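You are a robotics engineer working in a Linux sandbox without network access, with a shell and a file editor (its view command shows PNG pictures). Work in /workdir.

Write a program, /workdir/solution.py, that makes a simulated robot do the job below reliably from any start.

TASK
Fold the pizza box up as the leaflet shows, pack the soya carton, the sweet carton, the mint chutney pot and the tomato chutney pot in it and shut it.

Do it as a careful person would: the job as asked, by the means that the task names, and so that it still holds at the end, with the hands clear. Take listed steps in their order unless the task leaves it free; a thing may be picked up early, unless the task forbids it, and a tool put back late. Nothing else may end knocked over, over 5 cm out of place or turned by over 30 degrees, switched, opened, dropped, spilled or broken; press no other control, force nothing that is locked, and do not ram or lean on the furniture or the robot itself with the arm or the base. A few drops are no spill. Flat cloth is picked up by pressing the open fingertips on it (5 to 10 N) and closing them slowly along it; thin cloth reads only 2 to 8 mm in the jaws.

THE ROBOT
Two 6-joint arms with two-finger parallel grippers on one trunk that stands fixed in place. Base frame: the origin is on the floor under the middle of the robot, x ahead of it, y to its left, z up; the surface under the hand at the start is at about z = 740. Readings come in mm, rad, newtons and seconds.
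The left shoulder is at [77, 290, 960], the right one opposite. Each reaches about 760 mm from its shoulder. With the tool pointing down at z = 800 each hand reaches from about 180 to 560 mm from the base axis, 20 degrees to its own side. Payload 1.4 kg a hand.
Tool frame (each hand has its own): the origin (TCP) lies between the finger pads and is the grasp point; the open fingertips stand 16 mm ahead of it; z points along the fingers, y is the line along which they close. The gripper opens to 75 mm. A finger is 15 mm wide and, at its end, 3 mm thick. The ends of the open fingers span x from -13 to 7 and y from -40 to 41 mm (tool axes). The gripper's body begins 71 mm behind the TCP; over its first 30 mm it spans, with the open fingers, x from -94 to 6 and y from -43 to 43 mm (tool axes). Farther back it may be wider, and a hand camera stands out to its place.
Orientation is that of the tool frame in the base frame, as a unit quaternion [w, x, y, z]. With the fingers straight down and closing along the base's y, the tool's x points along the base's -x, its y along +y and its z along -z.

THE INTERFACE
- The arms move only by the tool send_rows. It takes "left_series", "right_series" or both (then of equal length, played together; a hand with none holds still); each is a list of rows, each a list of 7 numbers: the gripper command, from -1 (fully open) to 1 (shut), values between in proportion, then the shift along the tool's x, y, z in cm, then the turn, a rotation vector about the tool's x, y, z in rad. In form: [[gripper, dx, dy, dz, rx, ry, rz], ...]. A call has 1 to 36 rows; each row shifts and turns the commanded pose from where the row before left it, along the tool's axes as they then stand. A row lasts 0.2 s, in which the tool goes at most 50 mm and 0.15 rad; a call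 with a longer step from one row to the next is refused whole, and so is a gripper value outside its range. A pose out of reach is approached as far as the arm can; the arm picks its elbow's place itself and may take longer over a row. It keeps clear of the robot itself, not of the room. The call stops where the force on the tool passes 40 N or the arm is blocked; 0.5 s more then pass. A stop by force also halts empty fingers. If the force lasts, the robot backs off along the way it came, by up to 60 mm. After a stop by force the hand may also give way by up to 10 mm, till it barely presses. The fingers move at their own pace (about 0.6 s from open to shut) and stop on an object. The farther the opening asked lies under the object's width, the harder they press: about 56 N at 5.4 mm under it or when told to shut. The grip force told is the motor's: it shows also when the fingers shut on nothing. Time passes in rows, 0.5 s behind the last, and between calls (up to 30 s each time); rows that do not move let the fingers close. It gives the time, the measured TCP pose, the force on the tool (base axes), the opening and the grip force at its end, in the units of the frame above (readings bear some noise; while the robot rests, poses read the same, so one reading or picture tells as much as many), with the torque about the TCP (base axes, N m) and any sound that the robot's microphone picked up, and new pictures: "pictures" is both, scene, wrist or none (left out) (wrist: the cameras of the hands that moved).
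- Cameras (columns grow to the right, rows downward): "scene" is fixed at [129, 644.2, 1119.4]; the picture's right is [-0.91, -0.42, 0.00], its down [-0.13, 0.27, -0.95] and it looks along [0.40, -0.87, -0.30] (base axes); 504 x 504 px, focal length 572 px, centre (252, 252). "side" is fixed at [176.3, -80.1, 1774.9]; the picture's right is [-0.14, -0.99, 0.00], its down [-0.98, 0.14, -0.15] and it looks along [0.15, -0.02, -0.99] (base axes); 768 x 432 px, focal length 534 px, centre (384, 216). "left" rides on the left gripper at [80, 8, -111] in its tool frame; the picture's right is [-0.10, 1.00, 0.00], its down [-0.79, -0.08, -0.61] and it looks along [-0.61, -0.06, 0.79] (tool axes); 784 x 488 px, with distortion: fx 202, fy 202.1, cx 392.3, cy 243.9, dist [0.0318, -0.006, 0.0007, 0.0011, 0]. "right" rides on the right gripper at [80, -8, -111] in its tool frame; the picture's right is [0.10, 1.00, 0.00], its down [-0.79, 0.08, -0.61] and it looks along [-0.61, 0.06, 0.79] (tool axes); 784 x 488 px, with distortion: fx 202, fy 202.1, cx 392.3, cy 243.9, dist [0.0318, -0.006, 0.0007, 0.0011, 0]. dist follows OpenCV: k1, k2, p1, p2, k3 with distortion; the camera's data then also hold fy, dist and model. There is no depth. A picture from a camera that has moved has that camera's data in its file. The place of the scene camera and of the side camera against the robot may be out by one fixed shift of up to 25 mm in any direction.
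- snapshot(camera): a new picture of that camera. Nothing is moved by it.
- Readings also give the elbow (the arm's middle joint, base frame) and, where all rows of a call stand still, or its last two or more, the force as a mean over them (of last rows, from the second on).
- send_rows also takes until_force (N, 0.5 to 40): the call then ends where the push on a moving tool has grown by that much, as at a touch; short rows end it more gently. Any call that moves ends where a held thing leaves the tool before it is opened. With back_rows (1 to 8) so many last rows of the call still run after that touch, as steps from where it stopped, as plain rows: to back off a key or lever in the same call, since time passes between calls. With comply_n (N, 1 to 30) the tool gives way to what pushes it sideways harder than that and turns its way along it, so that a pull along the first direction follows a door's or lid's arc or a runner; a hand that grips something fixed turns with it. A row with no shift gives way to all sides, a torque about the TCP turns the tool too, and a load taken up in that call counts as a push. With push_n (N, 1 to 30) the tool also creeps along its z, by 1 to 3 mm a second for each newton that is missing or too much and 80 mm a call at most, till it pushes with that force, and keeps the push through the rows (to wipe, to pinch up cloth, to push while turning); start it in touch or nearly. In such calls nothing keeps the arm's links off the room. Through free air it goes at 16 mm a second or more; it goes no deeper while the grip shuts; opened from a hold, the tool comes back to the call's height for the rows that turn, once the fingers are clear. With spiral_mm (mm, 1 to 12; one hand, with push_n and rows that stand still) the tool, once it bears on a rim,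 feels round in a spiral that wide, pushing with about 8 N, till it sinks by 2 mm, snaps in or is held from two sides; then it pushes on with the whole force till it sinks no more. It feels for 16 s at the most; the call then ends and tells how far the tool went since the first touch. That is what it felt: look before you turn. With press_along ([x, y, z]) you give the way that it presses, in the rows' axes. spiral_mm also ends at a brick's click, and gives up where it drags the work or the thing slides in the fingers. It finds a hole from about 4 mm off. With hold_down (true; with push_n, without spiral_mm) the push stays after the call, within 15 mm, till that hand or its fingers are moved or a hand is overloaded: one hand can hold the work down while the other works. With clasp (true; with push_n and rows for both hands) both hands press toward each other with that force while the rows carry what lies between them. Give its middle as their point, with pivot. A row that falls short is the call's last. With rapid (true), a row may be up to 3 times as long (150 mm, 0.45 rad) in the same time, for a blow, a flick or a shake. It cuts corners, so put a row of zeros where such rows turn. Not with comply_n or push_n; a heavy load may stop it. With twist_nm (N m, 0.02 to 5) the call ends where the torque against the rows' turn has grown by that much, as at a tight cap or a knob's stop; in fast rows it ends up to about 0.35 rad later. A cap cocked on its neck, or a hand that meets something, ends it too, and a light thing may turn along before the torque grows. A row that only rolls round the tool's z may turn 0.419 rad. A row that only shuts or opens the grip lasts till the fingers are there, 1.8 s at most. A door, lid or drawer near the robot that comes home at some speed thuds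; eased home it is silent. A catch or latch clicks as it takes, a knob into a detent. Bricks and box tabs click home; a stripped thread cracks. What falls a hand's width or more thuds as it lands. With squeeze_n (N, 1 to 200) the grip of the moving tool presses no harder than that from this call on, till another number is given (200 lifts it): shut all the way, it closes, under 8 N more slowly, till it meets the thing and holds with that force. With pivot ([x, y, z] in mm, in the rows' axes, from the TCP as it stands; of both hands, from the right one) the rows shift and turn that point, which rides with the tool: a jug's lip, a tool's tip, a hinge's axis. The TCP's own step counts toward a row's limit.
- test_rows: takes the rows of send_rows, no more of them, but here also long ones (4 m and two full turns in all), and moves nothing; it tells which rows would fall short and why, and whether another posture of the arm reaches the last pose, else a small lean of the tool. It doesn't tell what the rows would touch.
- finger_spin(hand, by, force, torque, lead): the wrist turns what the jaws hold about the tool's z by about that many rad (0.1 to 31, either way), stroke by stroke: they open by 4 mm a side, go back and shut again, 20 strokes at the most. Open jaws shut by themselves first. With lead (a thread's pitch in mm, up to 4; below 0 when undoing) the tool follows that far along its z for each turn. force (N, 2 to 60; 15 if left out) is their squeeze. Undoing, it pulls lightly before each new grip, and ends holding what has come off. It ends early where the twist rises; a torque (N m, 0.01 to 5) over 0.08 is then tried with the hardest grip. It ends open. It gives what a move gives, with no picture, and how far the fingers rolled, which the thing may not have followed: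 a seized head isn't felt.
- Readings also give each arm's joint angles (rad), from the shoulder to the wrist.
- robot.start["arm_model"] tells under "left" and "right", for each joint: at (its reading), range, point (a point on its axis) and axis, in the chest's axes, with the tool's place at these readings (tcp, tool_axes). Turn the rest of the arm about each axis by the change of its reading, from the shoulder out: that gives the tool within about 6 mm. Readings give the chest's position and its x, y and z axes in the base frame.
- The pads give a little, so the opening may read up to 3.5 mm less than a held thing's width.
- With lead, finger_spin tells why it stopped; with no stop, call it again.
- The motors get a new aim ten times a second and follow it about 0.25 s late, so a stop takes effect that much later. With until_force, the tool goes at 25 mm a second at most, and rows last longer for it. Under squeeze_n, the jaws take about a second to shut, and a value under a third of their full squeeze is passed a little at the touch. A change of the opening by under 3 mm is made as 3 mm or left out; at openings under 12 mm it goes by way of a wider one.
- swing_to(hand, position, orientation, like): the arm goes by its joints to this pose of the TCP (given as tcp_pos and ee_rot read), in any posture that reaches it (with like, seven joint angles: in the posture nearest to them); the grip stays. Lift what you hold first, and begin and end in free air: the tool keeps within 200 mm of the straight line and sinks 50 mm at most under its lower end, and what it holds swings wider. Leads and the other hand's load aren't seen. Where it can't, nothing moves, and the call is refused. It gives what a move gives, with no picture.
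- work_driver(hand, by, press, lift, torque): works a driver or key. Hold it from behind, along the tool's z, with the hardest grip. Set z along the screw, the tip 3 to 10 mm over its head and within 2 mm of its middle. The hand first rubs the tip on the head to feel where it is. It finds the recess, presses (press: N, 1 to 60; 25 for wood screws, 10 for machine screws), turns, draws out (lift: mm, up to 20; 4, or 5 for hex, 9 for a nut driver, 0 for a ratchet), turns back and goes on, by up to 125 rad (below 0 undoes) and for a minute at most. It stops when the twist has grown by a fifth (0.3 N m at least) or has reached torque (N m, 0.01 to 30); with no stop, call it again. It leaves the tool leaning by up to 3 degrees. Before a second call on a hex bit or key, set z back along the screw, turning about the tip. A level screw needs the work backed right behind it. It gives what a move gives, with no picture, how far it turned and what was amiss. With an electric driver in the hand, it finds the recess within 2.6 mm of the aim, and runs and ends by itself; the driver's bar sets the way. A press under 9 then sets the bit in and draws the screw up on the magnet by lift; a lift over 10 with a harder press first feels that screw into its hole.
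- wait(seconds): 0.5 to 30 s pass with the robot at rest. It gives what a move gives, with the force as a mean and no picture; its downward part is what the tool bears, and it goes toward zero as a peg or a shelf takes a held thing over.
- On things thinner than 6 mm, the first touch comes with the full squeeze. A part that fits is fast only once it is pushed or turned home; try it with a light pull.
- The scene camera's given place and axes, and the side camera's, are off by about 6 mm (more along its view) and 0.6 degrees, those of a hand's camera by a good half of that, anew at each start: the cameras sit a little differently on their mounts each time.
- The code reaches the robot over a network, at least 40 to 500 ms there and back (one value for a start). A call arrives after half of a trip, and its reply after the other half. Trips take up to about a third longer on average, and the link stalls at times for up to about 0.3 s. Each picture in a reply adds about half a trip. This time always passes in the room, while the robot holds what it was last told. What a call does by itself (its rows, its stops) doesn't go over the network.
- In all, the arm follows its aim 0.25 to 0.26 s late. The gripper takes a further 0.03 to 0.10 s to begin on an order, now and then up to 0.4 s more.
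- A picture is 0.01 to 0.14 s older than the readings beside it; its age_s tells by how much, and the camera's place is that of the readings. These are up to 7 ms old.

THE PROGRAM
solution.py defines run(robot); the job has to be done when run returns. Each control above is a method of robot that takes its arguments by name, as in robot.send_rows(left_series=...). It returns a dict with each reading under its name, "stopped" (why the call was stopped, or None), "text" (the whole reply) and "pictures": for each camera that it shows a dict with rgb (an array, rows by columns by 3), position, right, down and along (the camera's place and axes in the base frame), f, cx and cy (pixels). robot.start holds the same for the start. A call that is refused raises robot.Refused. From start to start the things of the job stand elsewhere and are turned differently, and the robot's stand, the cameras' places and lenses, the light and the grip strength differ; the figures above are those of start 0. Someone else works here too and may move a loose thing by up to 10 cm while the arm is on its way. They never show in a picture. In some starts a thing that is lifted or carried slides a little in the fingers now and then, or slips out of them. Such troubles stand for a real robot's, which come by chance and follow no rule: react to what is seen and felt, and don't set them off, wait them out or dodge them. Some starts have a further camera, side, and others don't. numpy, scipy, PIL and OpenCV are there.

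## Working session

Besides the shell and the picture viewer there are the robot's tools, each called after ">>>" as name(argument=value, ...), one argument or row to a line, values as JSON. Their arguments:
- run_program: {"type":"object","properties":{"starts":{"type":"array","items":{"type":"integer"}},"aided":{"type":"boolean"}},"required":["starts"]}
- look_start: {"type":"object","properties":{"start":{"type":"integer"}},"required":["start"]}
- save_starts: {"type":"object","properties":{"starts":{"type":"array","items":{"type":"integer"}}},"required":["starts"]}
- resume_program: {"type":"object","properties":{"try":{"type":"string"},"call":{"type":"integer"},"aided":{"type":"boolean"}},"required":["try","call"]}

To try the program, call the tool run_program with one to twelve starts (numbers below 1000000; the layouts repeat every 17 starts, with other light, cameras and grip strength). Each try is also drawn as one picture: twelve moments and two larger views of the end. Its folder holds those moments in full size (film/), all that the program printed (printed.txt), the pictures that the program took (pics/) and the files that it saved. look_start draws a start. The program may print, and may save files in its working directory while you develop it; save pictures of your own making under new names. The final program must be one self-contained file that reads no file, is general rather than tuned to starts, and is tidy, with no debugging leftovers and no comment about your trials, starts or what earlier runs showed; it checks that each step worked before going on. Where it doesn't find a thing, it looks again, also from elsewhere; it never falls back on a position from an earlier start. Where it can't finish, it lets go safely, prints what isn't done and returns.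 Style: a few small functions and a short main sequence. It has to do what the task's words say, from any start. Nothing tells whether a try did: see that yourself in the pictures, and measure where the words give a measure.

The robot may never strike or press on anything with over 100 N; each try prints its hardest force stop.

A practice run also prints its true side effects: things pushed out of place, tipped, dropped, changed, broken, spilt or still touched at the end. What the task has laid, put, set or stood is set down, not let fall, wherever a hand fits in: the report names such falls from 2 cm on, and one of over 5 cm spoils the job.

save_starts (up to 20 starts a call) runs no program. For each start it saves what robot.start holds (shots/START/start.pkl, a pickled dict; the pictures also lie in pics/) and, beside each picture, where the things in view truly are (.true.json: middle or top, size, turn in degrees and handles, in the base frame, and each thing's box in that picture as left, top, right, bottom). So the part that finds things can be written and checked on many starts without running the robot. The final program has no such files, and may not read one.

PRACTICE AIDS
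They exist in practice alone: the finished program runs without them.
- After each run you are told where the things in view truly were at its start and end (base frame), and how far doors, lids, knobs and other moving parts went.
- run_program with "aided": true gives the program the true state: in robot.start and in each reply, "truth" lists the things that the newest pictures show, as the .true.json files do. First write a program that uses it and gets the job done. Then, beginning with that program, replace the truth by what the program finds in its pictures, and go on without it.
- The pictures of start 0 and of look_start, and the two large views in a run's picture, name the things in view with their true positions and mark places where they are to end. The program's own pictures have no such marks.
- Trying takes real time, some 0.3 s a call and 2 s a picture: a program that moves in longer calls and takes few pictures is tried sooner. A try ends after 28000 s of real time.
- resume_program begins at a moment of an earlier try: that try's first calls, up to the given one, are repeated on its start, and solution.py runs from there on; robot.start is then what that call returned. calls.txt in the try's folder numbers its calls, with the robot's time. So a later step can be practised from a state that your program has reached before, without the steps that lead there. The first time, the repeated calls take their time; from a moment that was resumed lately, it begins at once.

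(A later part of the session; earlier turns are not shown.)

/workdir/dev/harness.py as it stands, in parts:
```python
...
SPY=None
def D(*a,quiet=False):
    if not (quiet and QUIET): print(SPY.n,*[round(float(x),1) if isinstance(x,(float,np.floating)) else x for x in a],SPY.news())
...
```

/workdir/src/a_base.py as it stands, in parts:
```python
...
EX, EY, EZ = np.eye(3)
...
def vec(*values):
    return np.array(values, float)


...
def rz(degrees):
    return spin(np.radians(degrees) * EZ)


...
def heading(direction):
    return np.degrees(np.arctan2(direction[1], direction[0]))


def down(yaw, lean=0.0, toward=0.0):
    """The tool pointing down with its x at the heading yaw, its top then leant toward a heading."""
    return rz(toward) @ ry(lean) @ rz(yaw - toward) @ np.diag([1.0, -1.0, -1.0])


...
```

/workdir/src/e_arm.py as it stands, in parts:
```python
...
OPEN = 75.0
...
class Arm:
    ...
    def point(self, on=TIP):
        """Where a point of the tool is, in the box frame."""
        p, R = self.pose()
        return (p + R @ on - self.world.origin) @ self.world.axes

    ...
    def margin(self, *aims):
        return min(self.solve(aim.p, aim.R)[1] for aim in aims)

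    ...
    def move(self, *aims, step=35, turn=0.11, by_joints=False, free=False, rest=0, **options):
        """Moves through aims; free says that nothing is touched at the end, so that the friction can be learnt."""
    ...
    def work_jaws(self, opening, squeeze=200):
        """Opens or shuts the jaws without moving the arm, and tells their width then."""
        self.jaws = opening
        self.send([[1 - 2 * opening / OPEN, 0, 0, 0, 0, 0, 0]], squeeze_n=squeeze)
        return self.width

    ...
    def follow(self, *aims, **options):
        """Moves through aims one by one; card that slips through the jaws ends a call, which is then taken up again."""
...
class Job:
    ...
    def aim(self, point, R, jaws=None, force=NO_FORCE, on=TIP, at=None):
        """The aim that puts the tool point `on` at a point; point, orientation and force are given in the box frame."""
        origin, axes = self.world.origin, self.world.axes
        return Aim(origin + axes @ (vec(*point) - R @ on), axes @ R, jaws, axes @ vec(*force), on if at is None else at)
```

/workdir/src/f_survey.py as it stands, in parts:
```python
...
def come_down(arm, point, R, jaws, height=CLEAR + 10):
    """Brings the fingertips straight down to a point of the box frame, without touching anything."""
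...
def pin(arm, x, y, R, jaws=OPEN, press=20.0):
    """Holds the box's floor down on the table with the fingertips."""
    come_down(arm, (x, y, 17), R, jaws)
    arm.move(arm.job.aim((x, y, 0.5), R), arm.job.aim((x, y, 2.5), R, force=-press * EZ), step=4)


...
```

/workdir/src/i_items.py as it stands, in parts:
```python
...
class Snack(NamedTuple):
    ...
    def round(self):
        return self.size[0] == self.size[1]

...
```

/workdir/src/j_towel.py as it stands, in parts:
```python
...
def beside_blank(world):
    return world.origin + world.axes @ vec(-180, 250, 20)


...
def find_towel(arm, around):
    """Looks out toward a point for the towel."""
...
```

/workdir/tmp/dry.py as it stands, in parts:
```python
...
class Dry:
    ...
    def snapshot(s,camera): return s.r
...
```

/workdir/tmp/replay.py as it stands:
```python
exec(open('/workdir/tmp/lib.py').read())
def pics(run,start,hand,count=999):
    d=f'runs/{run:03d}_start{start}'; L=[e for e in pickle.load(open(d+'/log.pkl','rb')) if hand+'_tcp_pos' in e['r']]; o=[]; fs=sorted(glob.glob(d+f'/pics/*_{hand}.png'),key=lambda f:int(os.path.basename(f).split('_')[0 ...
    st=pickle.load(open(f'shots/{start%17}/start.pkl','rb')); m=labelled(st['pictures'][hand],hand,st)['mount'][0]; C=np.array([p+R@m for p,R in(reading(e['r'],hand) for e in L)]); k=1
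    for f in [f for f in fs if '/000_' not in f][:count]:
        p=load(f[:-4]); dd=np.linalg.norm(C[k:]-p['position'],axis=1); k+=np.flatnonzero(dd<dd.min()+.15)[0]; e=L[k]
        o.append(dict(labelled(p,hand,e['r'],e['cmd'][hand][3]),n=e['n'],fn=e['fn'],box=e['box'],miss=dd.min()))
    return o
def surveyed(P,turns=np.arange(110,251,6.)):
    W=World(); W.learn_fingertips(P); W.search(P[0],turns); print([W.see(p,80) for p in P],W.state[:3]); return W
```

```bash
cd /workdir && cat src/f_survey.py; cat dev/all.py dev/x1.py
```

```text
# ---------------------------------------------------------------- finding and moving the box

VIEWS = {'right': [((360, -200, 900), (180, 20, 180)), ((390, -140, 850), (115, 15, 90)), ((290, -160, 840), (135, 10, 0)),
                   ((430, -260, 840), (200, 25, 200)), ((380, -300, 850), (260, 15, 270)), ((300, -260, 830), (230, 5, 0))],
         'left': [((330, 60, 900), (130, 20, 130)), ((380, 20, 850), (80, 25, 110)), ((270, 60, 850), (70, 12, 0)),
                  ((370, 70, 860), (120, 5, 90)), ((280, 0, 840), (170, 10, 120)), ((300, -30, 840), (210, 15, 120)),
                  ((440, -100, 815), (95, 35, 95)), ((330, -110, 810), (95, 35, 95)), ((330, -80, 810), (185, 8, 150))]}
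CAMERA = vec(80, 0, -111)   # in the tool frame
CLEAR = 62.0                # a fingertip this high passes over the walls
BLANK_MIDDLE = vec(0, 72, 0)
BLANK_SPREAD = 145.0        # how far the flat blank's weight lies from its middle
# The notches in one side of the blank: mouth, seat, and the least and greatest heading at which a finger can push there.
NOTCHES = [(vec(129, 165, 0), vec(106, 153, 0), 140, 265), (vec(106, -168, 0), vec(90, -151, 0), 75, 195),
           (vec(100, 328, 0), vec(83, 313, 0), 170, 270)]


def survey(arm, turns):
    """Looks at the flat blank from several sides, which also shows the arm's flaws, and tells where this arm finds it."""
    world = arm.world
    before = world.state.copy(), world.spread.copy()
    for enough in (5, 3):
        world.state, world.spread = (part.copy() for part in before)
        pictures = [arm.picture(tip_at(point, down(*way), OPEN), height=0) for point, way in VIEWS[arm.hand]]
        world.learn_fingertips(pictures)
        seen = 0
        for picture in pictures:
            if not seen:
                world.search(picture, turns)
            seen += world.see(picture, 80) > 0
        D('survey', seen, world.state[:3])  #dev
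        if seen >= enough:
            return world.state[:3].copy()
    raise Stuck('the blank was not found')


def overhead(arm, x, y, height=340, yaw=0):
    """The aim that has a hand's camera look down on a point of the box."""
    lean = 27 if arm.hand == 'left' else 0
    return arm.job.aim(vec(x, y, 0) + rx(lean) @ (height * EZ), rx(lean) @ down(yaw, lean / 5), on=CAMERA)


def look(arm, *views, jaws=OPEN):
    """Finds the box, and the angles of the creases that are in doubt; a further view is taken only if need be."""
    world, (point, way) = arm.world, VIEWS[arm.hand][0]
    whole = overhead(arm, 85, 20, 310) if arm.hand == 'left' else overhead(arm, 65, 20)
    for view in (*views, whole, overhead(arm, 70, 20, 290), tip_at(point, down(*way))):
        if arm.margin(view) > 0.02:
            picture = arm.picture(view._replace(jaws=jaws))
            if world.locate(picture, 58):
                D('look', '%d/%d' % tuple(SCORE), world.state[:3], *[f'{n}:{a:.0f}' for n, a, d in zip(CREASES, world.angles, world.doubts) if n in NEW])  #dev
                NEW.clear()  #dev
                return picture
            D('blind')  #dev
    raise Stuck('the box is out of sight')


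def come_down(arm, point, R, jaws, height=CLEAR + 10):
    """Brings the fingertips straight down to a point of the box frame, without touching anything."""
    high, low = arm.job.aim((point[0], point[1], height), R, jaws), arm.job.aim(point, R, jaws)
    arm.travel(high, squeeze_n=200)
    arm.settle(high, 3)
    arm.move(low, step=15, free=True)
    arm.settle(low, 2)


def pin(arm, x, y, R, jaws=OPEN, press=20.0):
    """Holds the box's floor down on the table with the fingertips."""
    come_down(arm, (x, y, 17), R, jaws)
    arm.move(arm.job.aim((x, y, 0.5), R), arm.job.aim((x, y, 2.5), R, force=-press * EZ), step=4)


def unpin(arm):
    """Stops pressing, rises over the walls and draws back the way the hand leans."""
    p, R = arm.pose()
    arm.move(Aim(p, R), Aim(p + 8 * EZ, R), step=4)
    away = -R[:, 2] * (1, 1, 0)
    arm.move(Aim(p + 50 * EZ + 25 * away, R), Aim(p + 75 * EZ + 100 * away, R), step=20, free=True)


def off(place, goal):
    """How far a place (x, y and heading) of the box is from another, weighted by what matters for the arms' reach."""
    shift = goal - place + (rz(goal[2]) - rz(place[2])) @ BLANK_MIDDLE
    return np.linalg.norm([1.2 * shift[0], 0.8 * shift[1], 2.6 * wrap(shift[2])])


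def extent(place):
    """How far the flat blank reaches ahead and to the left, where the other things stand."""
    return (EDGE_POINT @ rz(-place[2])).max(0)[:2] + place[:2]


def shoved(place, seat, way):
    """The places through which the flat blank slides as a point of it is pushed at a heading, one for each 5 mm."""
    yaw, step, contact = place[2], rz(way) @ (5 * EX), vec(*place[:2], 0) + rz(place[2]) @ seat
    for _ in range(28):
        lever, contact = rz(yaw) @ (seat - BLANK_MIDDLE), contact + step
        yaw += np.degrees(np.cross(lever, step)[2] / (BLANK_SPREAD ** 2 + lever @ lever))
        yield vec(*(contact - rz(yaw) @ seat)[:2], yaw)


def best_shove(arm, goal):
    """The aims of the push within reach that brings the flat blank nearest to a place: into a notch, and on with it."""
    def cost(after):
        return off(after, goal) + 2 * np.maximum(extent(after) - free, 0).sum()

    job, place = arm.job, arm.world.state[:3]
    free = np.maximum(extent(place), extent(goal) + 5)
    edge = job.table_edge = min(job.table_edge, (EDGE_POINT @ rz(-place[2]))[:, 0].min() + place[0] + 25)
    mirrored = [(mouth * (-1, 1, 1), seat * (-1, 1, 1), 180 - first, 180 - last) for mouth, seat, first, last in NOTCHES]
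    shoves = [(*min((cost(after), 5 * count) for count, after in enumerate(shoved(place, seat, way), 1)), way, mouth, seat)
              for mouth, seat, first, last in NOTCHES + mirrored for way in place[2] + np.linspace(first, last, 16)]
    for _, length, way, mouth, seat in sorted(shoves, key=lambda shove: shove[0]):
        inward, along = (links(arm.hand)[0][1] - arm.world.origin) @ arm.world.axes - seat, rz(way - place[2]) @ EX
        lean = np.interp(np.hypot(*inward[:2]), (330, 630), (0, 43))
        for R in (down(heading(inward), lean, heading(inward)), *(rz(-place[2]) @ down(yaw, out) for out in (8, 18) for yaw in (90, 270))):
            aims = [job.aim(point, R, 0, force, TIP + 5 * EX * (lean > 5)) for point, force in (
                (mouth + 15 * EZ, NO_FORCE), (mouth, -2 * EZ), (seat, (seat - mouth) / 12 - 2 * EZ),
                (seat + length * along, 2.5 * along - 2 * EZ))]
            on_towel = job.towel is not None and np.linalg.norm(aims[1].p + aims[1].R @ TIP - job.towel) < 105
            if aims[1].p[0] > edge and not on_towel and arm.ease(aims[0].shifted(50 * EZ), *aims) > 0.08:
                D('shove', seat[:2], wrap(way), length, list(shoved(place, seat, way))[length // 5 - 1])  #dev
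                return aims
    raise Stuck('the blank is out of reach')


def shove_blank(arm, goal):
    """Pushes the flat blank toward a place, with the shut fingertips sliding on the table."""
    over, *stroke = best_shove(arm, goal)
    arm.travel(over.shifted(50 * EZ), height=0, squeeze_n=200)
    arm.move(over, step=15, free=True)
    arm.settle(over, 2)
    arm.move(*stroke, step=8)
    D('shoved', arm.pose()[0] - stroke[-1].p)  #dev
    unpin(arm)


def pull_box(arm, goal):
    """Slides the box to a place by the wall that the hand pinches."""
    world, point, R = arm.world, arm.point(), arm.world.axes.T @ arm.pose()[1]
    world.state[:3] = goal
    arm.follow(arm.job.aim(point, R), step=12)
    arm.settle(arm.job.aim(point, R), 4)
    world.state[:2] += (world.axes @ (arm.point() - point))[:2]


def carry_box(arm, goal):
    """Takes the box by its far side and slides it to a place."""
    come_down(arm, (-90, 30, 22), down(90), 55)
    if 1 < arm.work_jaws(0, 20) < 6:
        pull_box(arm, goal)
    arm.withdraw(45)


def place_box(arm, goal, within=12.0):
    """Brings the box to a place, unless it lies there within so many mm."""
    for tries in range(10):
        if off(arm.world.state[:3], goal) < within + 2 * tries:
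            return
        (carry_box if arm.world.angle('side-') > 60 else shove_blank)(arm, goal)
        look(arm)
    raise Stuck('the box does not slide')
LAST=99
def experiment(j):
    for i,(what,step) in enumerate(STEPS):
        if i<getattr(j,'done',0) or i>LAST: continue
        if i==9: j.left.park(); is_shut(j.right); j.right.park()
        persist(j,step); j.done=i+1; D('=== %d'%i,what,'t=%.0f'%j.reply['t']); cp('s%d'%i)
def experiment(j):
    W=j.world; arm=j.right; found=find_towel(j.right, beside_blank(j.world))
    RL=down(-60, 42, -60); pin(j.left, -30, 20, RL, press=30)
    g=(found-W.origin)@W.axes+vec(-10,15,-6); way=rz(heading(g-vec(-30,20,0)))@EX
    R=down(45,42,60)
    come_down(arm,g,R,OPEN,100); D('grip',arm.work_jaws(0,200)); F=0; far=0
    for i in range(24):
        a=j.aim(g+(far+20)*way+6*EZ,R,force=F*way)
        if arm.margin(a)<0.02 or far>190 or F>28: break
        j.left.move(j.aim((-30,20,2.5),RL,force=-30*EZ-0.35*F*way)); arm.follow(a,step=8)
        before,far=far,(arm.point()-g)@way
        D('pull',F,far,vec(*j.reply['right_force']),arm.width)
        F=F+4 if far<before+10 else F
    SPY.snapshot(camera='left'); SPY.snapshot(camera='right')
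```

```bash
cd /workdir && cat > dev/x1.py <<'EOF'
def experiment(j):
    W=j.world; arm=j.right; found=find_towel(j.right, beside_blank(j.world))
    RL=down(-60, 42, -60); pin(j.left, -30, 20, RL, press=28)
    g=(found-W.origin)@W.axes+vec(-10,15,-6); way=rz(heading(g-vec(-30,20,0)))@EX
    R=max([down(a,l,b) for a in(45,60,75) for l in(35,42,48) for b in(-30,0,30)],key=lambda R:min(0.1,arm.margin(j.aim(g+100*EZ,R),j.aim(g,R)))+min(0.1,arm.margin(j.aim(g+110*way,R))))
    D('g',g,way)
    come_down(arm,g,R,OPEN,90); D('grip',arm.work_jaws(0,200)); F=0; far=0
    try:
      for i in range(24):
        a=j.aim(g+(far+12)*way+6*EZ,R,force=F*way)
        if arm.margin(a)<0.01 or far>190 or F>33: D('quit',arm.margin(a)); break
        j.left.move(j.aim((-30,20,2.5),RL,force=-28*EZ-0.4*F*way)); arm.follow(a,step=8,rest=8*(F>14))
        before,far=far,(arm.point()-g)@way
        if F>10: SPY.snapshot(camera='right')
        D('pull',F,far,vec(*j.reply['right_force']),arm.width,SPY.T['towel']['centre'])
        F=F+4 if far<before+6 else F
    finally:
      SPY.snapshot(camera='left'); SPY.snapshot(camera='right'); D('fin')
EOF
./mk x1 85:a 86:a
```

```text
085_start14 42
086_start8 65
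```

>>> resume_program(
  try="085_start14",
  call=42,
  aided=true,
)

```text
start 14: the program ran to its end; ended at 188 s after 33 calls; force stops 1, the hardest at 40 N; side effects: checked towel was pushed out of place; snack box is still touched; checked towel is still touched; picture: runs/100_start14/film.png
truly, at the start (base frame, mm): pizza box middle [427.0, -91.0, 742.0], turned -151.0 degrees; soya carton middle [456.0, 227.0, 764.0], turned -108.0 degrees; pizza box inside top [427.0, -92.0, 743.0], turned -151.0 degrees; sweet carton middle [531.0, 202.0, 760.0], turned -108.0 degrees; mint chutney pot middle [310.0, 275.0, 763.0], turned -108.0 degrees; tomato chutney pot middle [382.0, 252.0, 763.0], turned -108.0 degrees; pizza box right front ear middle [272.0, -43.0, 742.0], turned to 0.0 degrees (shut 90.0, open 0.0); snack board middle [420.0, 239.0, 744.0], turned -108.0 degrees; pizza box right side middle [329.0, -146.0, 742.0], turned to 0.1 degrees (shut 90.0, open 0.0); pizza box front wall middle [369.0, 11.0, 742.0], turned to -0.0 degrees (shut 90.0, open 0.0); pizza box wall top middle [355.0, 36.0, 742.0], turned to 0.0 degrees (shut 90.0, open 0.0); pizza box inner wall middle [342.0, 60.0, 742.0], turned to 0.0 degrees (shut 90.0, open 0.0); pizza box right back ear middle [386.0, -247.0, 742.0], turned to -0.0 degrees (shut 90.0, open 0.0); pizza box left front ear middle [466.0, 66.0, 742.0], turned to -0.0 degrees (shut 90.0, open 0.0); pizza box back wall middle [484.0, -193.0, 742.0], turned to 0.6 degrees (shut 90.0, open 0.0); pizza box left side middle [524.0, -36.0, 742.0], turned to -0.0 degrees (shut 90.0, open 0.0)
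truly, at the end (base frame, mm): pizza box middle [386.0, -112.0, 741.0], turned -171.0 degrees; soya carton middle [456.0, 227.0, 764.0], turned -108.0 degrees; pizza box inside top [387.0, -113.0, 743.0], turned -171.0 degrees; sweet carton middle [531.0, 202.0, 760.0], turned -108.0 degrees; mint chutney pot middle [310.0, 275.0, 763.0], turned -108.0 degrees; tomato chutney pot middle [382.0, 252.0, 763.0], turned -108.0 degrees; towel middle [604.0, -436.0, 751.0], its own corners [[629.0, -503.0, 743.0], [554.0, -498.0, 741.0], [562.0, -544.0, 741.0], [732.0, -347.0, 741.0]], 29% lying open; pizza box left side middle [497.0, -94.0, 742.0], turned to 0.1 degrees (shut 90.0, open 0.0); pizza box front wall middle [368.0, 4.0, 742.0], turned to 0.0 degrees (shut 90.0, open 0.0); pizza box right side middle [276.0, -129.0, 742.0], turned to 0.1 degrees (shut 90.0, open 0.0); pizza box back wall middle [405.0, -227.0, 742.0], turned to 0.3 degrees (shut 90.0, open 0.0); pizza box wall top middle [364.0, 32.0, 742.0], turned to 0.0 degrees (shut 90.0, open 0.0); pizza box left front ear middle [478.0, 22.0, 742.0], turned to 0.1 degrees (shut 90.0, open 0.0); pizza box right front ear middle [258.0, -13.0, 742.0], turned to 0.1 degrees (shut 90.0, open 0.0); pizza box left back ear middle [515.0, -209.0, 742.0], turned to 0.1 degrees (shut 90.0, open 0.0); pizza box inner wall middle [359.0, 59.0, 742.0], turned to 0.0 degrees (shut 90.0, open 0.0)
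truly, parts that move: pizza box right front ear turns from 90 (shut) to 0 (open) degrees: 0 at the start, 0 to 0.1 on the way, 0.1 at the end; pizza box right side turns from 90 (shut) to 0 (open) degrees: 0.1 at the start, 0.1 to 0.1 on the way, 0.1 at the end; pizza box front wall turns from 90 (shut) to 0 (open) degrees: -0 at the start, -0 to 0.1 on the way, 0 at the end; pizza box wall top turns from 90 (shut) to 0 (open) degrees: 0 at the start, 0 to 0 on the way, 0 at the end; pizza box inner wall turns from 90 (shut) to 0 (open) degrees: 0 at the start, 0 to 0 on the way, 0 at the end; pizza box right back ear turns from 90 (shut) to 0 (open) degrees: -0 at the start, -0 to 0.1 on the way, 0.1 at the end; pizza box left front ear turns from 90 (shut) to 0 (open) degrees: -0 at the start, -0 to 0.1 on the way, 0.1 at the end; pizza box back wall turns from 90 (shut) to 0 (open) degrees: 0.6 at the start, 0.3 to 1.9 on the way, 0.3 at the end
```

```bash
cd /workdir && grep -v '^\s*$' runs/100_start14/printed.txt | cut -c1-200; ls runs/100_start14/pics | tail -30; cat tmp/show.py
```

```text
43 towel [ 540.8 -354.8  760. ] 2516 [555.0, -357.0, 761.0] 
47 g [-189.7  277.    14. ] [-0.5  0.8  0. ] 
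54 grip 3.2 
56 pull 0 5.0 [-3.8  1.1  1.5] 2.9 [555.0, -360.0, 754.0] 
58 pull 4 24.1 [-4.8 -0.1  0.6] 2.9 [559.0, -372.0, 754.0] 
60 pull 4 38.5 [-5.6  2.9  2.8] 3.2 [561.0, -379.0, 754.0]  back=1
62 pull 4 45.4 [-8.4  2.8  3.1] 3.2 [562.0, -382.0, 753.0] 
64 pull 4 56.9 [-7.7  2.6  2.3] 3.2 [565.0, -391.0, 753.0] 
66 pull 4 61.5 [-7.5  3.7  3.2] 3.2 [566.0, -392.0, 753.0] 
68 pull 8 93.4 [-5.4  1.1  2. ] 2.9 [585.0, -416.0, 754.0] 
70 pull 8 111.5 [-11.9   5.    2.3] 2.9 [593.0, -427.0, 751.0] 
  ## stopped 72 row 3 (left hand): the force on the tool passed its limit at 40 N (the readings
75 fin  back=0 box(386,-112,0,189,0)
EXC Stopped('stopped in row 3 (left hand): the force on the tool passed its limit at 40 N (the readings are from after the stop); the commanded pose is no ['experiment:1901', 'follow:721', 'move:685',
75 end t=187 
061_right.json
061_right.png
062_right.json
062_right.png
099_left.json
099_left.png
100_right.json
100_right.png
# show.py cols scale run:start:hand:call ...
exec(open('/workdir/tmp/replay.py').read())
cols,k=int(sys.argv[1]),float(sys.argv[2]); I=[]; C={}
for a in sys.argv[3:]:
    run,s,h,n=a.split(':'); h={'r':'right','l':'left'}[h]; key=(int(run),int(s),h)
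    if key not in C: C[key]=pics(*key)
    p=min(C[key],key=lambda p:abs(p['n']-int(n))); im=cv2.resize(p['rgb'][:,100:684,::-1],None,fx=k,fy=k,interpolation=cv2.INTER_AREA); cv2.putText(im,f"{s}:{p['n']}",(4,16),0,.55,(0,255,255),1); I.append(im)
while len(I)%cols: I.append(I[0]*0)
cv2.imwrite('tmp/a.png',np.vstack([np.hstack(I[i:i+cols]) for i in range(0,len(I),cols)]))
```

```bash
cd /workdir && python3 -c "
import cv2,numpy as np,glob
d='runs/100_start14/'
I=[cv2.imread(d+'pics/'+n+'.png') for n in('061_right','100_right','099_left')]
F=sorted(glob.glob(d+'film/*'));print(F)
f=cv2.imread(F[-1]); f=cv2.resize(f,(784,int(f.shape[0]*784/f.shape[1])))[:488]; f=np.vstack([f,np.zeros((488-len(f),784,3),np.uint8)])
cv2.imwrite('tmp/a.png',np.vstack([np.hstack(I[:2]),np.hstack([I[2],f])]))"
```

```text
['runs/100_start14/film/00_0s.png', 'runs/100_start14/film/01_12s.png', 'runs/100_start14/film/02_36s.png', 'runs/100_start14/film/03_53s.png', 'runs/100_start14/film/04_66s.png', 'runs/100_start14/film/05_80s.png', 'runs/100_start14/film/06_97s.png', 'runs/100_start14/film/07_116s.png', 'runs/100_start14/film/08_130s.png', 'runs/100_start14/film/09_146s.png', 'runs/100_start14/film/10_173s.png', 'runs/100_start14/film/11_188s.png']
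```

View /workdir/tmp/a.png

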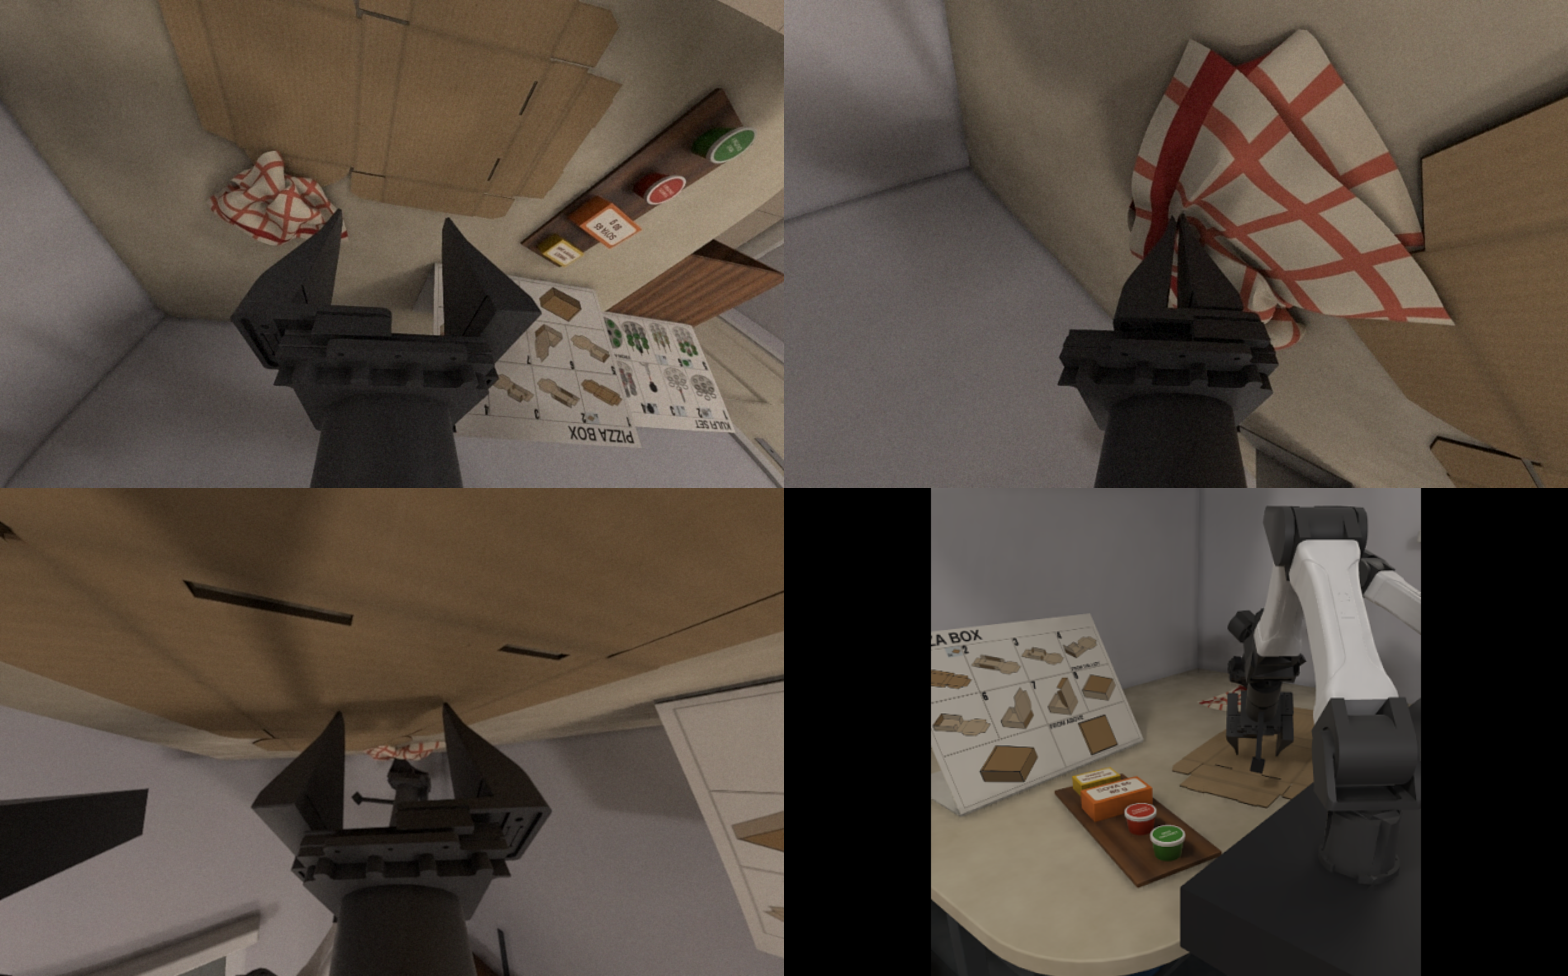

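```bash
cd /workdir && cat > dev/x1.py <<'EOF'
def experiment(j):
    W=j.world; arm=j.right; found=find_towel(j.right, beside_blank(j.world))
    RL=down(-60, 42, -60); pin(j.left, -30, 20, RL, press=20)
    g=(found-W.origin)@W.axes+vec(0,10,-6)
    R=down(60,45,-30); R=max([down(a,l,b) for a in(45,60,75) for l in(35,42,48) for b in(-30,0,30)],key=lambda R:min(0.1,arm.margin(j.aim(g+90*EZ,R),j.aim(g,R)))+min(0.1,arm.margin(j.aim(g+vec(-50,90,0),R),j.aim(g+vec(-20,230,0),R))))
    D('g',g,arm.margin(j.aim(g+vec(-50,90,0),R),j.aim(g+vec(-20,230,0),R)))
    come_down(arm,g,R,OPEN,90); D('grip',arm.work_jaws(0,200)); F=2
    try:
      for goal in g+vec((-25,45,8),(-50,90,8),(-40,135,8),(-30,180,8),(-20,230,8)):
        way=rz(heading(goal-vec(-110,250,0)))@EX; F=max(F-8,0)
        while F<26:
          j.left.move(j.aim((-30,20,2.5),RL,force=-20*EZ-0.3*F*way)); arm.follow(j.aim(goal,R,force=F*way),step=8,rest=8*(F>10),pictures='wrist')
          D('pull',F,arm.point()-goal,vec(*j.reply['right_force']),arm.width,SPY.T['towel']['centre'])
          if (arm.point()-goal)@way>-15: break
          F+=4
        else: break
    finally:
      SPY.snapshot(camera='left'); SPY.snapshot(camera='right'); D('fin')
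EOF
./mk x1 85:a 86:a
```

```text
085_start14 42
086_start8 65
```

>>> resume_program(
  try="085_start14",
  call=42,
  aided=true,
)

```text
start 14: the program ran to its end; ended at 192 s after 37 calls; force stops 1, the hardest at 40 N; side effects: checked towel was pushed out of place; snack box is still touched; checked towel is still touched; picture: runs/101_start14/film.png
truly, at the start (base frame, mm): pizza box middle [427.0, -91.0, 742.0], turned -151.0 degrees; soya carton middle [456.0, 227.0, 764.0], turned -108.0 degrees; pizza box inside top [427.0, -92.0, 743.0], turned -151.0 degrees; sweet carton middle [531.0, 202.0, 760.0], turned -108.0 degrees; mint chutney pot middle [310.0, 275.0, 763.0], turned -108.0 degrees; tomato chutney pot middle [382.0, 252.0, 763.0], turned -108.0 degrees; pizza box right front ear middle [272.0, -43.0, 742.0], turned to 0.0 degrees (shut 90.0, open 0.0); snack board middle [420.0, 239.0, 744.0], turned -108.0 degrees; pizza box right side middle [329.0, -146.0, 742.0], turned to 0.1 degrees (shut 90.0, open 0.0); pizza box front wall middle [369.0, 11.0, 742.0], turned to -0.0 degrees (shut 90.0, open 0.0); pizza box wall top middle [355.0, 36.0, 742.0], turned to 0.0 degrees (shut 90.0, open 0.0); pizza box inner wall middle [342.0, 60.0, 742.0], turned to 0.0 degrees (shut 90.0, open 0.0); pizza box right back ear middle [386.0, -247.0, 742.0], turned to -0.0 degrees (shut 90.0, open 0.0); pizza box left front ear middle [466.0, 66.0, 742.0], turned to -0.0 degrees (shut 90.0, open 0.0); pizza box back wall middle [484.0, -193.0, 742.0], turned to 0.6 degrees (shut 90.0, open 0.0); pizza box left side middle [524.0, -36.0, 742.0], turned to -0.0 degrees (shut 90.0, open 0.0)
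truly, at the end (base frame, mm): pizza box middle [391.0, -126.0, 741.0], turned -171.0 degrees; soya carton middle [456.0, 227.0, 764.0], turned -108.0 degrees; pizza box inside top [391.0, -128.0, 743.0], turned -171.0 degrees; sweet carton middle [531.0, 202.0, 760.0], turned -108.0 degrees; mint chutney pot middle [310.0, 275.0, 763.0], turned -108.0 degrees; tomato chutney pot middle [382.0, 252.0, 763.0], turned -108.0 degrees; towel middle [586.0, -475.0, 751.0], its own corners [[639.0, -516.0, 746.0], [535.0, -506.0, 741.0], [500.0, -510.0, 743.0], [733.0, -476.0, 741.0]], 30% lying open; pizza box front wall middle [373.0, -11.0, 742.0], turned to 0.5 degrees (shut 90.0, open 0.0); pizza box left side middle [501.0, -109.0, 742.0], turned to 0.2 degrees (shut 90.0, open 0.0); pizza box wall top middle [368.0, 17.0, 742.0], turned to -0.0 degrees (shut 90.0, open 0.0); pizza box right side middle [280.0, -143.0, 742.0], turned to 0.1 degrees (shut 90.0, open 0.0); pizza box left front ear middle [483.0, 7.0, 742.0], turned to 0.2 degrees (shut 90.0, open 0.0); pizza box back wall middle [409.0, -241.0, 742.0], turned to 0.6 degrees (shut 90.0, open 0.0); pizza box inner wall middle [364.0, 45.0, 742.0], turned to -0.0 degrees (shut 90.0, open 0.0); pizza box lid flap middle [442.0, -457.0, 744.0], turned to 0.0 degrees (shut 90.0, open 0.0); pizza box right front ear middle [262.0, -27.0, 742.0], turned to 0.3 degrees (shut 90.0, open 0.0)
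truly, parts that move: pizza box right front ear turns from 90 (shut) to 0 (open) degrees: 0 at the start, 0 to 0.3 on the way, 0.3 at the end; pizza box right side turns from 90 (shut) to 0 (open) degrees: 0.1 at the start, 0.1 to 0.1 on the way, 0.1 at the end; pizza box front wall turns from 90 (shut) to 0 (open) degrees: -0 at the start, -0 to 0.5 on the way, 0.5 at the end; pizza box wall top turns from 90 (shut) to 0 (open) degrees: 0 at the start, 0 to 0 on the way, -0 at the end; pizza box inner wall turns from 90 (shut) to 0 (open) degrees: 0 at the start, 0 to 0 on the way, -0 at the end; pizza box right back ear turns from 90 (shut) to 0 (open) degrees: -0 at the start, -0 to -0 on the way, 0 at the end; pizza box left front ear turns from 90 (shut) to 0 (open) degrees: -0 at the start, -0 to 0.2 on the way, 0.2 at the end; pizza box back wall turns from 90 (shut) to 0 (open) degrees: 0.6 at the start, 0.4 to 1.8 on the way, 0.6 at the end
```

>>> resume_program(
  try="086_start8",
  call=65,
  aided=true,
)

```text
start 8: the program ran to its end; ended at 229 s after 33 calls; force stops 1, the hardest at 40 N; side effects: checked towel was pushed out of place; snack box is still touched; checked towel is still touched; picture: runs/102_start8/film.png
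truly, at the start (base frame, mm): pizza box middle [426.0, -42.0, 742.0], turned -135.0 degrees; soya carton middle [509.0, 363.0, 764.0], turned -18.0 degrees; pizza box inside top [427.0, -44.0, 743.0], turned -135.0 degrees; sweet carton middle [534.0, 438.0, 760.0], turned -18.0 degrees; mint chutney pot middle [461.0, 218.0, 763.0], turned -19.0 degrees; tomato chutney pot middle [484.0, 289.0, 763.0], turned -18.0 degrees; pizza box right front ear middle [264.0, -39.0, 742.0], turned to 0.0 degrees (shut 90.0, open 0.0); pizza box front wall middle [343.0, 40.0, 742.0], turned to 0.0 degrees (shut 90.0, open 0.0); pizza box wall top middle [323.0, 60.0, 742.0], turned to 0.0 degrees (shut 90.0, open 0.0); pizza box inner wall middle [303.0, 80.0, 742.0], turned to 0.0 degrees (shut 90.0, open 0.0); pizza box right side middle [347.0, -122.0, 741.0], turned to 0.0 degrees (shut 90.0, open 0.0); pizza box left front ear middle [421.0, 119.0, 742.0], turned to 0.0 degrees (shut 90.0, open 0.0); pizza box left side middle [504.0, 37.0, 742.0], turned to -0.0 degrees (shut 90.0, open 0.0); pizza box right back ear middle [429.0, -203.0, 742.0], turned to 0.1 degrees (shut 90.0, open 0.0); snack board middle [497.0, 327.0, 744.0], turned -18.0 degrees; pizza box back wall middle [508.0, -125.0, 742.0], turned to 0.1 degrees (shut 90.0, open 0.0)
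truly, at the end (base frame, mm): pizza box middle [378.0, -115.0, 741.0], turned -162.0 degrees; soya carton middle [509.0, 363.0, 764.0], turned -18.0 degrees; pizza box inside top [379.0, -116.0, 743.0], turned -162.0 degrees; sweet carton middle [534.0, 438.0, 760.0], turned -18.0 degrees; mint chutney pot middle [461.0, 218.0, 763.0], turned -19.0 degrees; tomato chutney pot middle [484.0, 289.0, 763.0], turned -18.0 degrees; towel middle [584.0, -477.0, 753.0], its own corners [[589.0, -527.0, 741.0], [515.0, -530.0, 741.0], [508.0, -534.0, 748.0], [706.0, -413.0, 741.0]], 25% lying open; pizza box left side middle [484.0, -79.0, 742.0], turned to 0.1 degrees (shut 90.0, open 0.0); pizza box front wall middle [341.0, -4.0, 742.0], turned to 0.0 degrees (shut 90.0, open 0.0); pizza box lid flap middle [484.0, -433.0, 748.0], turned to -0.1 degrees (shut 90.0, open 0.0); pizza box back wall middle [415.0, -225.0, 742.0], turned to 0.8 degrees (shut 90.0, open 0.0); pizza box right side middle [272.0, -150.0, 742.0], turned to 0.2 degrees (shut 90.0, open 0.0); pizza box wall top middle [332.0, 23.0, 742.0], turned to -0.0 degrees (shut 90.0, open 0.0); pizza box left front ear middle [447.0, 32.0, 742.0], turned to 0.2 degrees (shut 90.0, open 0.0); pizza box left back ear middle [521.0, -190.0, 742.0], turned to 1.0 degrees (shut 90.0, open 0.0); pizza box inner wall middle [323.0, 50.0, 742.0], turned to -0.0 degrees (shut 90.0, open 0.0)
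truly, parts that move: pizza box right front ear turns from 90 (shut) to 0 (open) degrees: 0 at the start, 0 to 0 on the way, 0 at the end; pizza box front wall turns from 90 (shut) to 0 (open) degrees: 0 at the start, 0 to 0 on the way, 0 at the end; pizza box wall top turns from 90 (shut) to 0 (open) degrees: 0 at the start, 0 to 0 on the way, -0 at the end; pizza box inner wall turns from 90 (shut) to 0 (open) degrees: 0 at the start, 0 to 0 on the way, -0 at the end; pizza box right side turns from 90 (shut) to 0 (open) degrees: 0 at the start, 0 to 0.2 on the way, 0.2 at the end; pizza box left front ear turns from 90 (shut) to 0 (open) degrees: 0 at the start, 0 to 0.2 on the way, 0.2 at the end; pizza box left side turns from 90 (shut) to 0 (open) degrees: -0 at the start, -0.3 to 0.1 on the way, 0.1 at the end; pizza box right back ear turns from 90 (shut) to 0 (open) degrees: 0.1 at the start, 0 to 0.3 on the way, 0.3 at the end
```

```bash
cd /workdir && for r in 101_start14 102_start8; do grep -v '^\s*$' runs/$r/printed.txt | cut -c1-130; done; cat > tmp/tail.py <<'EOF'
# tail.py cols scale n cam run_dirs... : last n pictures of a camera
import cv2,numpy as np,glob,sys
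cols,k,n,cam=int(sys.argv[1]),float(sys.argv[2]),sys.argv[3],sys.argv[4]; I=[]
for r in sys.argv[5:]:
    F=sorted(glob.glob(f'runs/{r}*/pics/*_{cam}.png'))
    for f in [F[i] for i in eval(n)]:
        im=cv2.imread(f); im=cv2.resize(im[:400,130:784],None,fx=k,fy=k,interpolation=cv2.INTER_AREA); cv2.putText(im,f[5:8]+':'+f.split('/')[-1][:3],(4,16),0,.55,(0,255,255),1); I.append(im)
while len(I)%cols: I.append(I[0]*0)
cv2.imwrite('tmp/a.png',np.vstack([np.hstack(I[i:i+cols]) for i in range(0,len(I),cols)]))
EOF
python3 tmp/tail.py 3 0.7 "[-7,-4,-1]" right 101 102
```

```text
43 towel [ 540.8 -354.8  760. ] 2520 [555.0, -357.0, 761.0] 
47 g [-179.7  272.    14. ] 0.5 
56 grip 1.8  back=1
58 pull 0 [ 11.5 -10.6 -15.1] [-7.1  2.1  4.2] 1.8 [565.0, -380.0, 752.0] 
60 pull 4 [-3.7  2.9 -6.3] [-3.4 -0.1  1.2] 1.8 [569.0, -384.0, 753.0] 
62 pull 0 [ 14.2 -15.3 -15.8] [-7.5  3.8  4.9] 1.8 [573.0, -397.0, 752.0]  back=2
64 pull 4 [  7.3  -4.1 -12. ] [-7.4  1.9  2.5] 1.8 [573.0, -403.0, 753.0] 
66 pull 0 [  1.  -23.4 -15.3] [-1.3  4.2  6.2] 1.8 [570.0, -416.0, 752.0] 
68 pull 4 [  4.5 -14.7 -15.3] [-6.1  5.9  3.5] 1.8 [568.0, -423.0, 752.0] 
70 pull 0 [  1.7 -43.5 -15.7] [-8.2  8.9  6.7] 1.8 [564.0, -431.0, 751.0]  box(373,-92,0,183,0)
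72 pull 4 [  4.1 -37.5 -15.8] [-7.4  9.4  6. ] 1.8 [564.0, -436.0, 751.0] 
74 pull 8 [  7.7 -26.6 -15.9] [-7.4 11.4  5.3] 1.8 [564.0, -444.0, 751.0]  box(374,-94,0,184,0)
  ## stopped 76 row 3 (left hand): the force on the tool passed its limit at 40 N (the readings
79 fin  back=1 box(391,-126,0,189,0)
EXC Stopped('stopped in row 3 (left hand): the force on the tool passed its limit at 40 N (the readings are from after the stop); 
79 end t=191 
66 towel [ 523.1 -419.9  760. ] 2316 [537.0, -428.0, 758.0] 
73 g [-107.2  359.7   14. ] 0.3 
81 grip 2.3  lid=0
83 pull 0 [ 12.3 -18.  -16.1] [-8.9  4.2  7.7] 2.3 [552.0, -441.0, 751.0] 
85 pull 4 [ 12.7   1.2 -13.4] [-5.3  3.   4.3] 2.6 [553.0, -448.0, 751.0] 
87 pull 0 [ 16.1 -23.1 -17.9] [-11.    5.2   7.7] 2.3 [566.0, -454.0, 750.0] 
89 pull 4 [ 16.2 -17.7 -16.6] [-8.   6.1  3.9] 2.3 [567.0, -458.0, 751.0] 
91 pull 8 [ 18.5  -5.3 -17.7] [-4.5  7.6  2.6] 2.3 [574.0, -469.0, 751.0]  box(367,-95,0,193,0)
93 pull 0 [  7.8 -45.7 -17.7] [-8.5  8.2  8.1] 2.3 [575.0, -470.0, 751.0] 
  ## stopped 95 row 2 (left hand): the force on the tool passed its limit at 40 N (the readings
98 fin  back=1 box(378,-115,0,198,0)
EXC Stopped('stopped in row 2 (left hand): the force on the tool passed its limit at 40 N (the readings are from after the stop); 
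98 end t=228 
```

View /workdir/tmp/a.png

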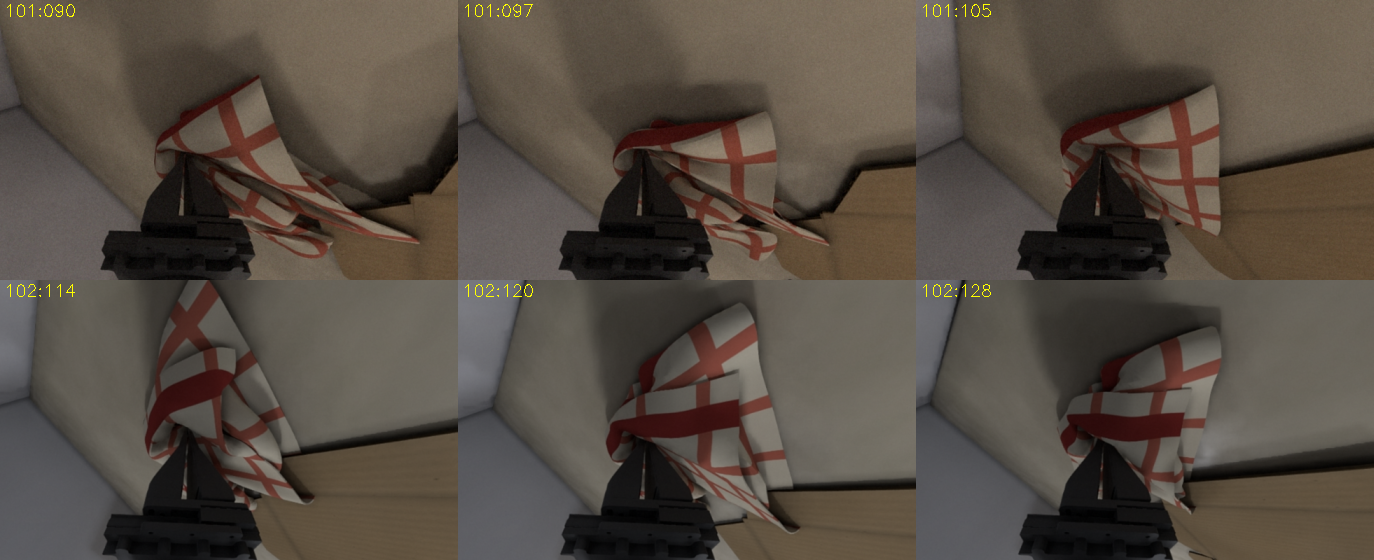

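```bash
cd /workdir && python3 - <<'EOF'
s=open('dev/x1.py').read()
s=s.replace("j.left.move(j.aim((-30,20,2.5),RL,force=-20*EZ-0.3*F*way)); ","").replace("press=20","press=24").replace("(-25,45,8),(-50,90,8),(-40,135,8),(-30,180,8),(-20,230,8)","(-30,45,24),(-60,90,24),(-70,135,24),(-70,180,24),(-60,230,24)")
s=s.replace("vec(*j.reply['right_force'])","vec(*j.reply['right_force']).round(),vec(*j.reply['left_force']).round()").replace("D('pull',F,arm.point()-goal","D('pull',F,(arm.point()-goal).round()").replace("F=max(F-8,0)","F=max(F-4,2)").replace("F<26","F<31")
open('dev/x1.py','w').write(s)
EOF
./mk x1 85:a 86:a
```

```text
085_start14 42
086_start8 65
```

>>> resume_program(
  try="085_start14",
  call=42,
  aided=true,
)

```text
start 14: the program ran to its end; ended at 178 s after 23 calls; force stops 1, the hardest at 40 N; side effects: checked towel was pushed out of place; snack box is still touched; checked towel is still touched; picture: runs/103_start14/film.png
truly, at the start (base frame, mm): pizza box middle [427.0, -91.0, 742.0], turned -151.0 degrees; soya carton middle [456.0, 227.0, 764.0], turned -108.0 degrees; pizza box inside top [427.0, -92.0, 743.0], turned -151.0 degrees; sweet carton middle [531.0, 202.0, 760.0], turned -108.0 degrees; mint chutney pot middle [310.0, 275.0, 763.0], turned -108.0 degrees; tomato chutney pot middle [382.0, 252.0, 763.0], turned -108.0 degrees; pizza box right front ear middle [272.0, -43.0, 742.0], turned to 0.0 degrees (shut 90.0, open 0.0); snack board middle [420.0, 239.0, 744.0], turned -108.0 degrees; pizza box right side middle [329.0, -146.0, 742.0], turned to 0.1 degrees (shut 90.0, open 0.0); pizza box front wall middle [369.0, 11.0, 742.0], turned to -0.0 degrees (shut 90.0, open 0.0);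 pizza box wall top middle [355.0, 36.0, 742.0], turned to 0.0 degrees (shut 90.0, open 0.0); pizza box inner wall middle [342.0, 60.0, 742.0], turned to 0.0 degrees (shut 90.0, open 0.0); pizza box right back ear middle [386.0, -247.0, 742.0], turned to -0.0 degrees (shut 90.0, open 0.0); pizza box left front ear middle [466.0, 66.0, 742.0], turned to -0.0 degrees (shut 90.0, open 0.0); pizza box back wall middle [484.0, -193.0, 742.0], turned to 0.6 degrees (shut 90.0, open 0.0); pizza box left side middle [524.0, -36.0, 742.0], turned to -0.0 degrees (shut 90.0, open 0.0)
truly, at the end (base frame, mm): pizza box middle [387.0, -114.0, 741.0], turned -170.0 degrees; soya carton middle [456.0, 227.0, 764.0], turned -108.0 degrees; pizza box inside top [387.0, -115.0, 743.0], turned -170.0 degrees; sweet carton middle [531.0, 202.0, 760.0], turned -108.0 degrees; mint chutney pot middle [310.0, 275.0, 763.0], turned -108.0 degrees; tomato chutney pot middle [382.0, 252.0, 763.0], turned -108.0 degrees; towel middle [600.0, -460.0, 752.0], its own corners [[635.0, -497.0, 741.0], [549.0, -499.0, 741.0], [519.0, -508.0, 745.0], [750.0, -430.0, 741.0]], 27% lying open; pizza box left side middle [497.0, -95.0, 742.0], turned to 0.2 degrees (shut 90.0, open 0.0); pizza box front wall middle [367.0, 2.0, 742.0], turned to 0.0 degrees (shut 90.0, open 0.0); pizza box right side middle [277.0, -132.0, 742.0], turned to 0.1 degrees (shut 90.0, open 0.0); pizza box back wall middle [406.0, -229.0, 742.0], turned to 0.5 degrees (shut 90.0, open 0.0); pizza box wall top middle [362.0, 30.0, 742.0], turned to -0.0 degrees (shut 90.0, open 0.0); pizza box left front ear middle [477.0, 21.0, 742.0], turned to 0.1 degrees (shut 90.0, open 0.0); pizza box left back ear middle [516.0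, -209.0, 742.0], turned to 0.4 degrees (shut 90.0, open 0.0); pizza box right front ear middle [257.0, -16.0, 742.0], turned to 0.1 degrees (shut 90.0, open 0.0); pizza box inner wall middle [358.0, 57.0, 742.0], turned to -0.0 degrees (shut 90.0, open 0.0)
truly, parts that move: pizza box right front ear turns from 90 (shut) to 0 (open) degrees: 0 at the start, 0 to 0.1 on the way, 0.1 at the end; pizza box right side turns from 90 (shut) to 0 (open) degrees: 0.1 at the start, 0.1 to 0.1 on the way, 0.1 at the end; pizza box front wall turns from 90 (shut) to 0 (open) degrees: -0 at the start, -0 to 0.1 on the way, 0 at the end; pizza box wall top turns from 90 (shut) to 0 (open) degrees: 0 at the start, 0 to 0 on the way, -0 at the end; pizza box inner wall turns from 90 (shut) to 0 (open) degrees: 0 at the start, 0 to 0 on the way, -0 at the end; pizza box right back ear turns from 90 (shut) to 0 (open) degrees: -0 at the start, -0 to 0.1 on the way, 0.1 at the end; pizza box left front ear turns from 90 (shut) to 0 (open) degrees: -0 at the start, -0 to 0.1 on the way, 0.1 at the end; pizza box back wall turns from 90 (shut) to 0 (open) degrees: 0.6 at the start, 0.4 to 1 on the way, 0.5 at the end
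```

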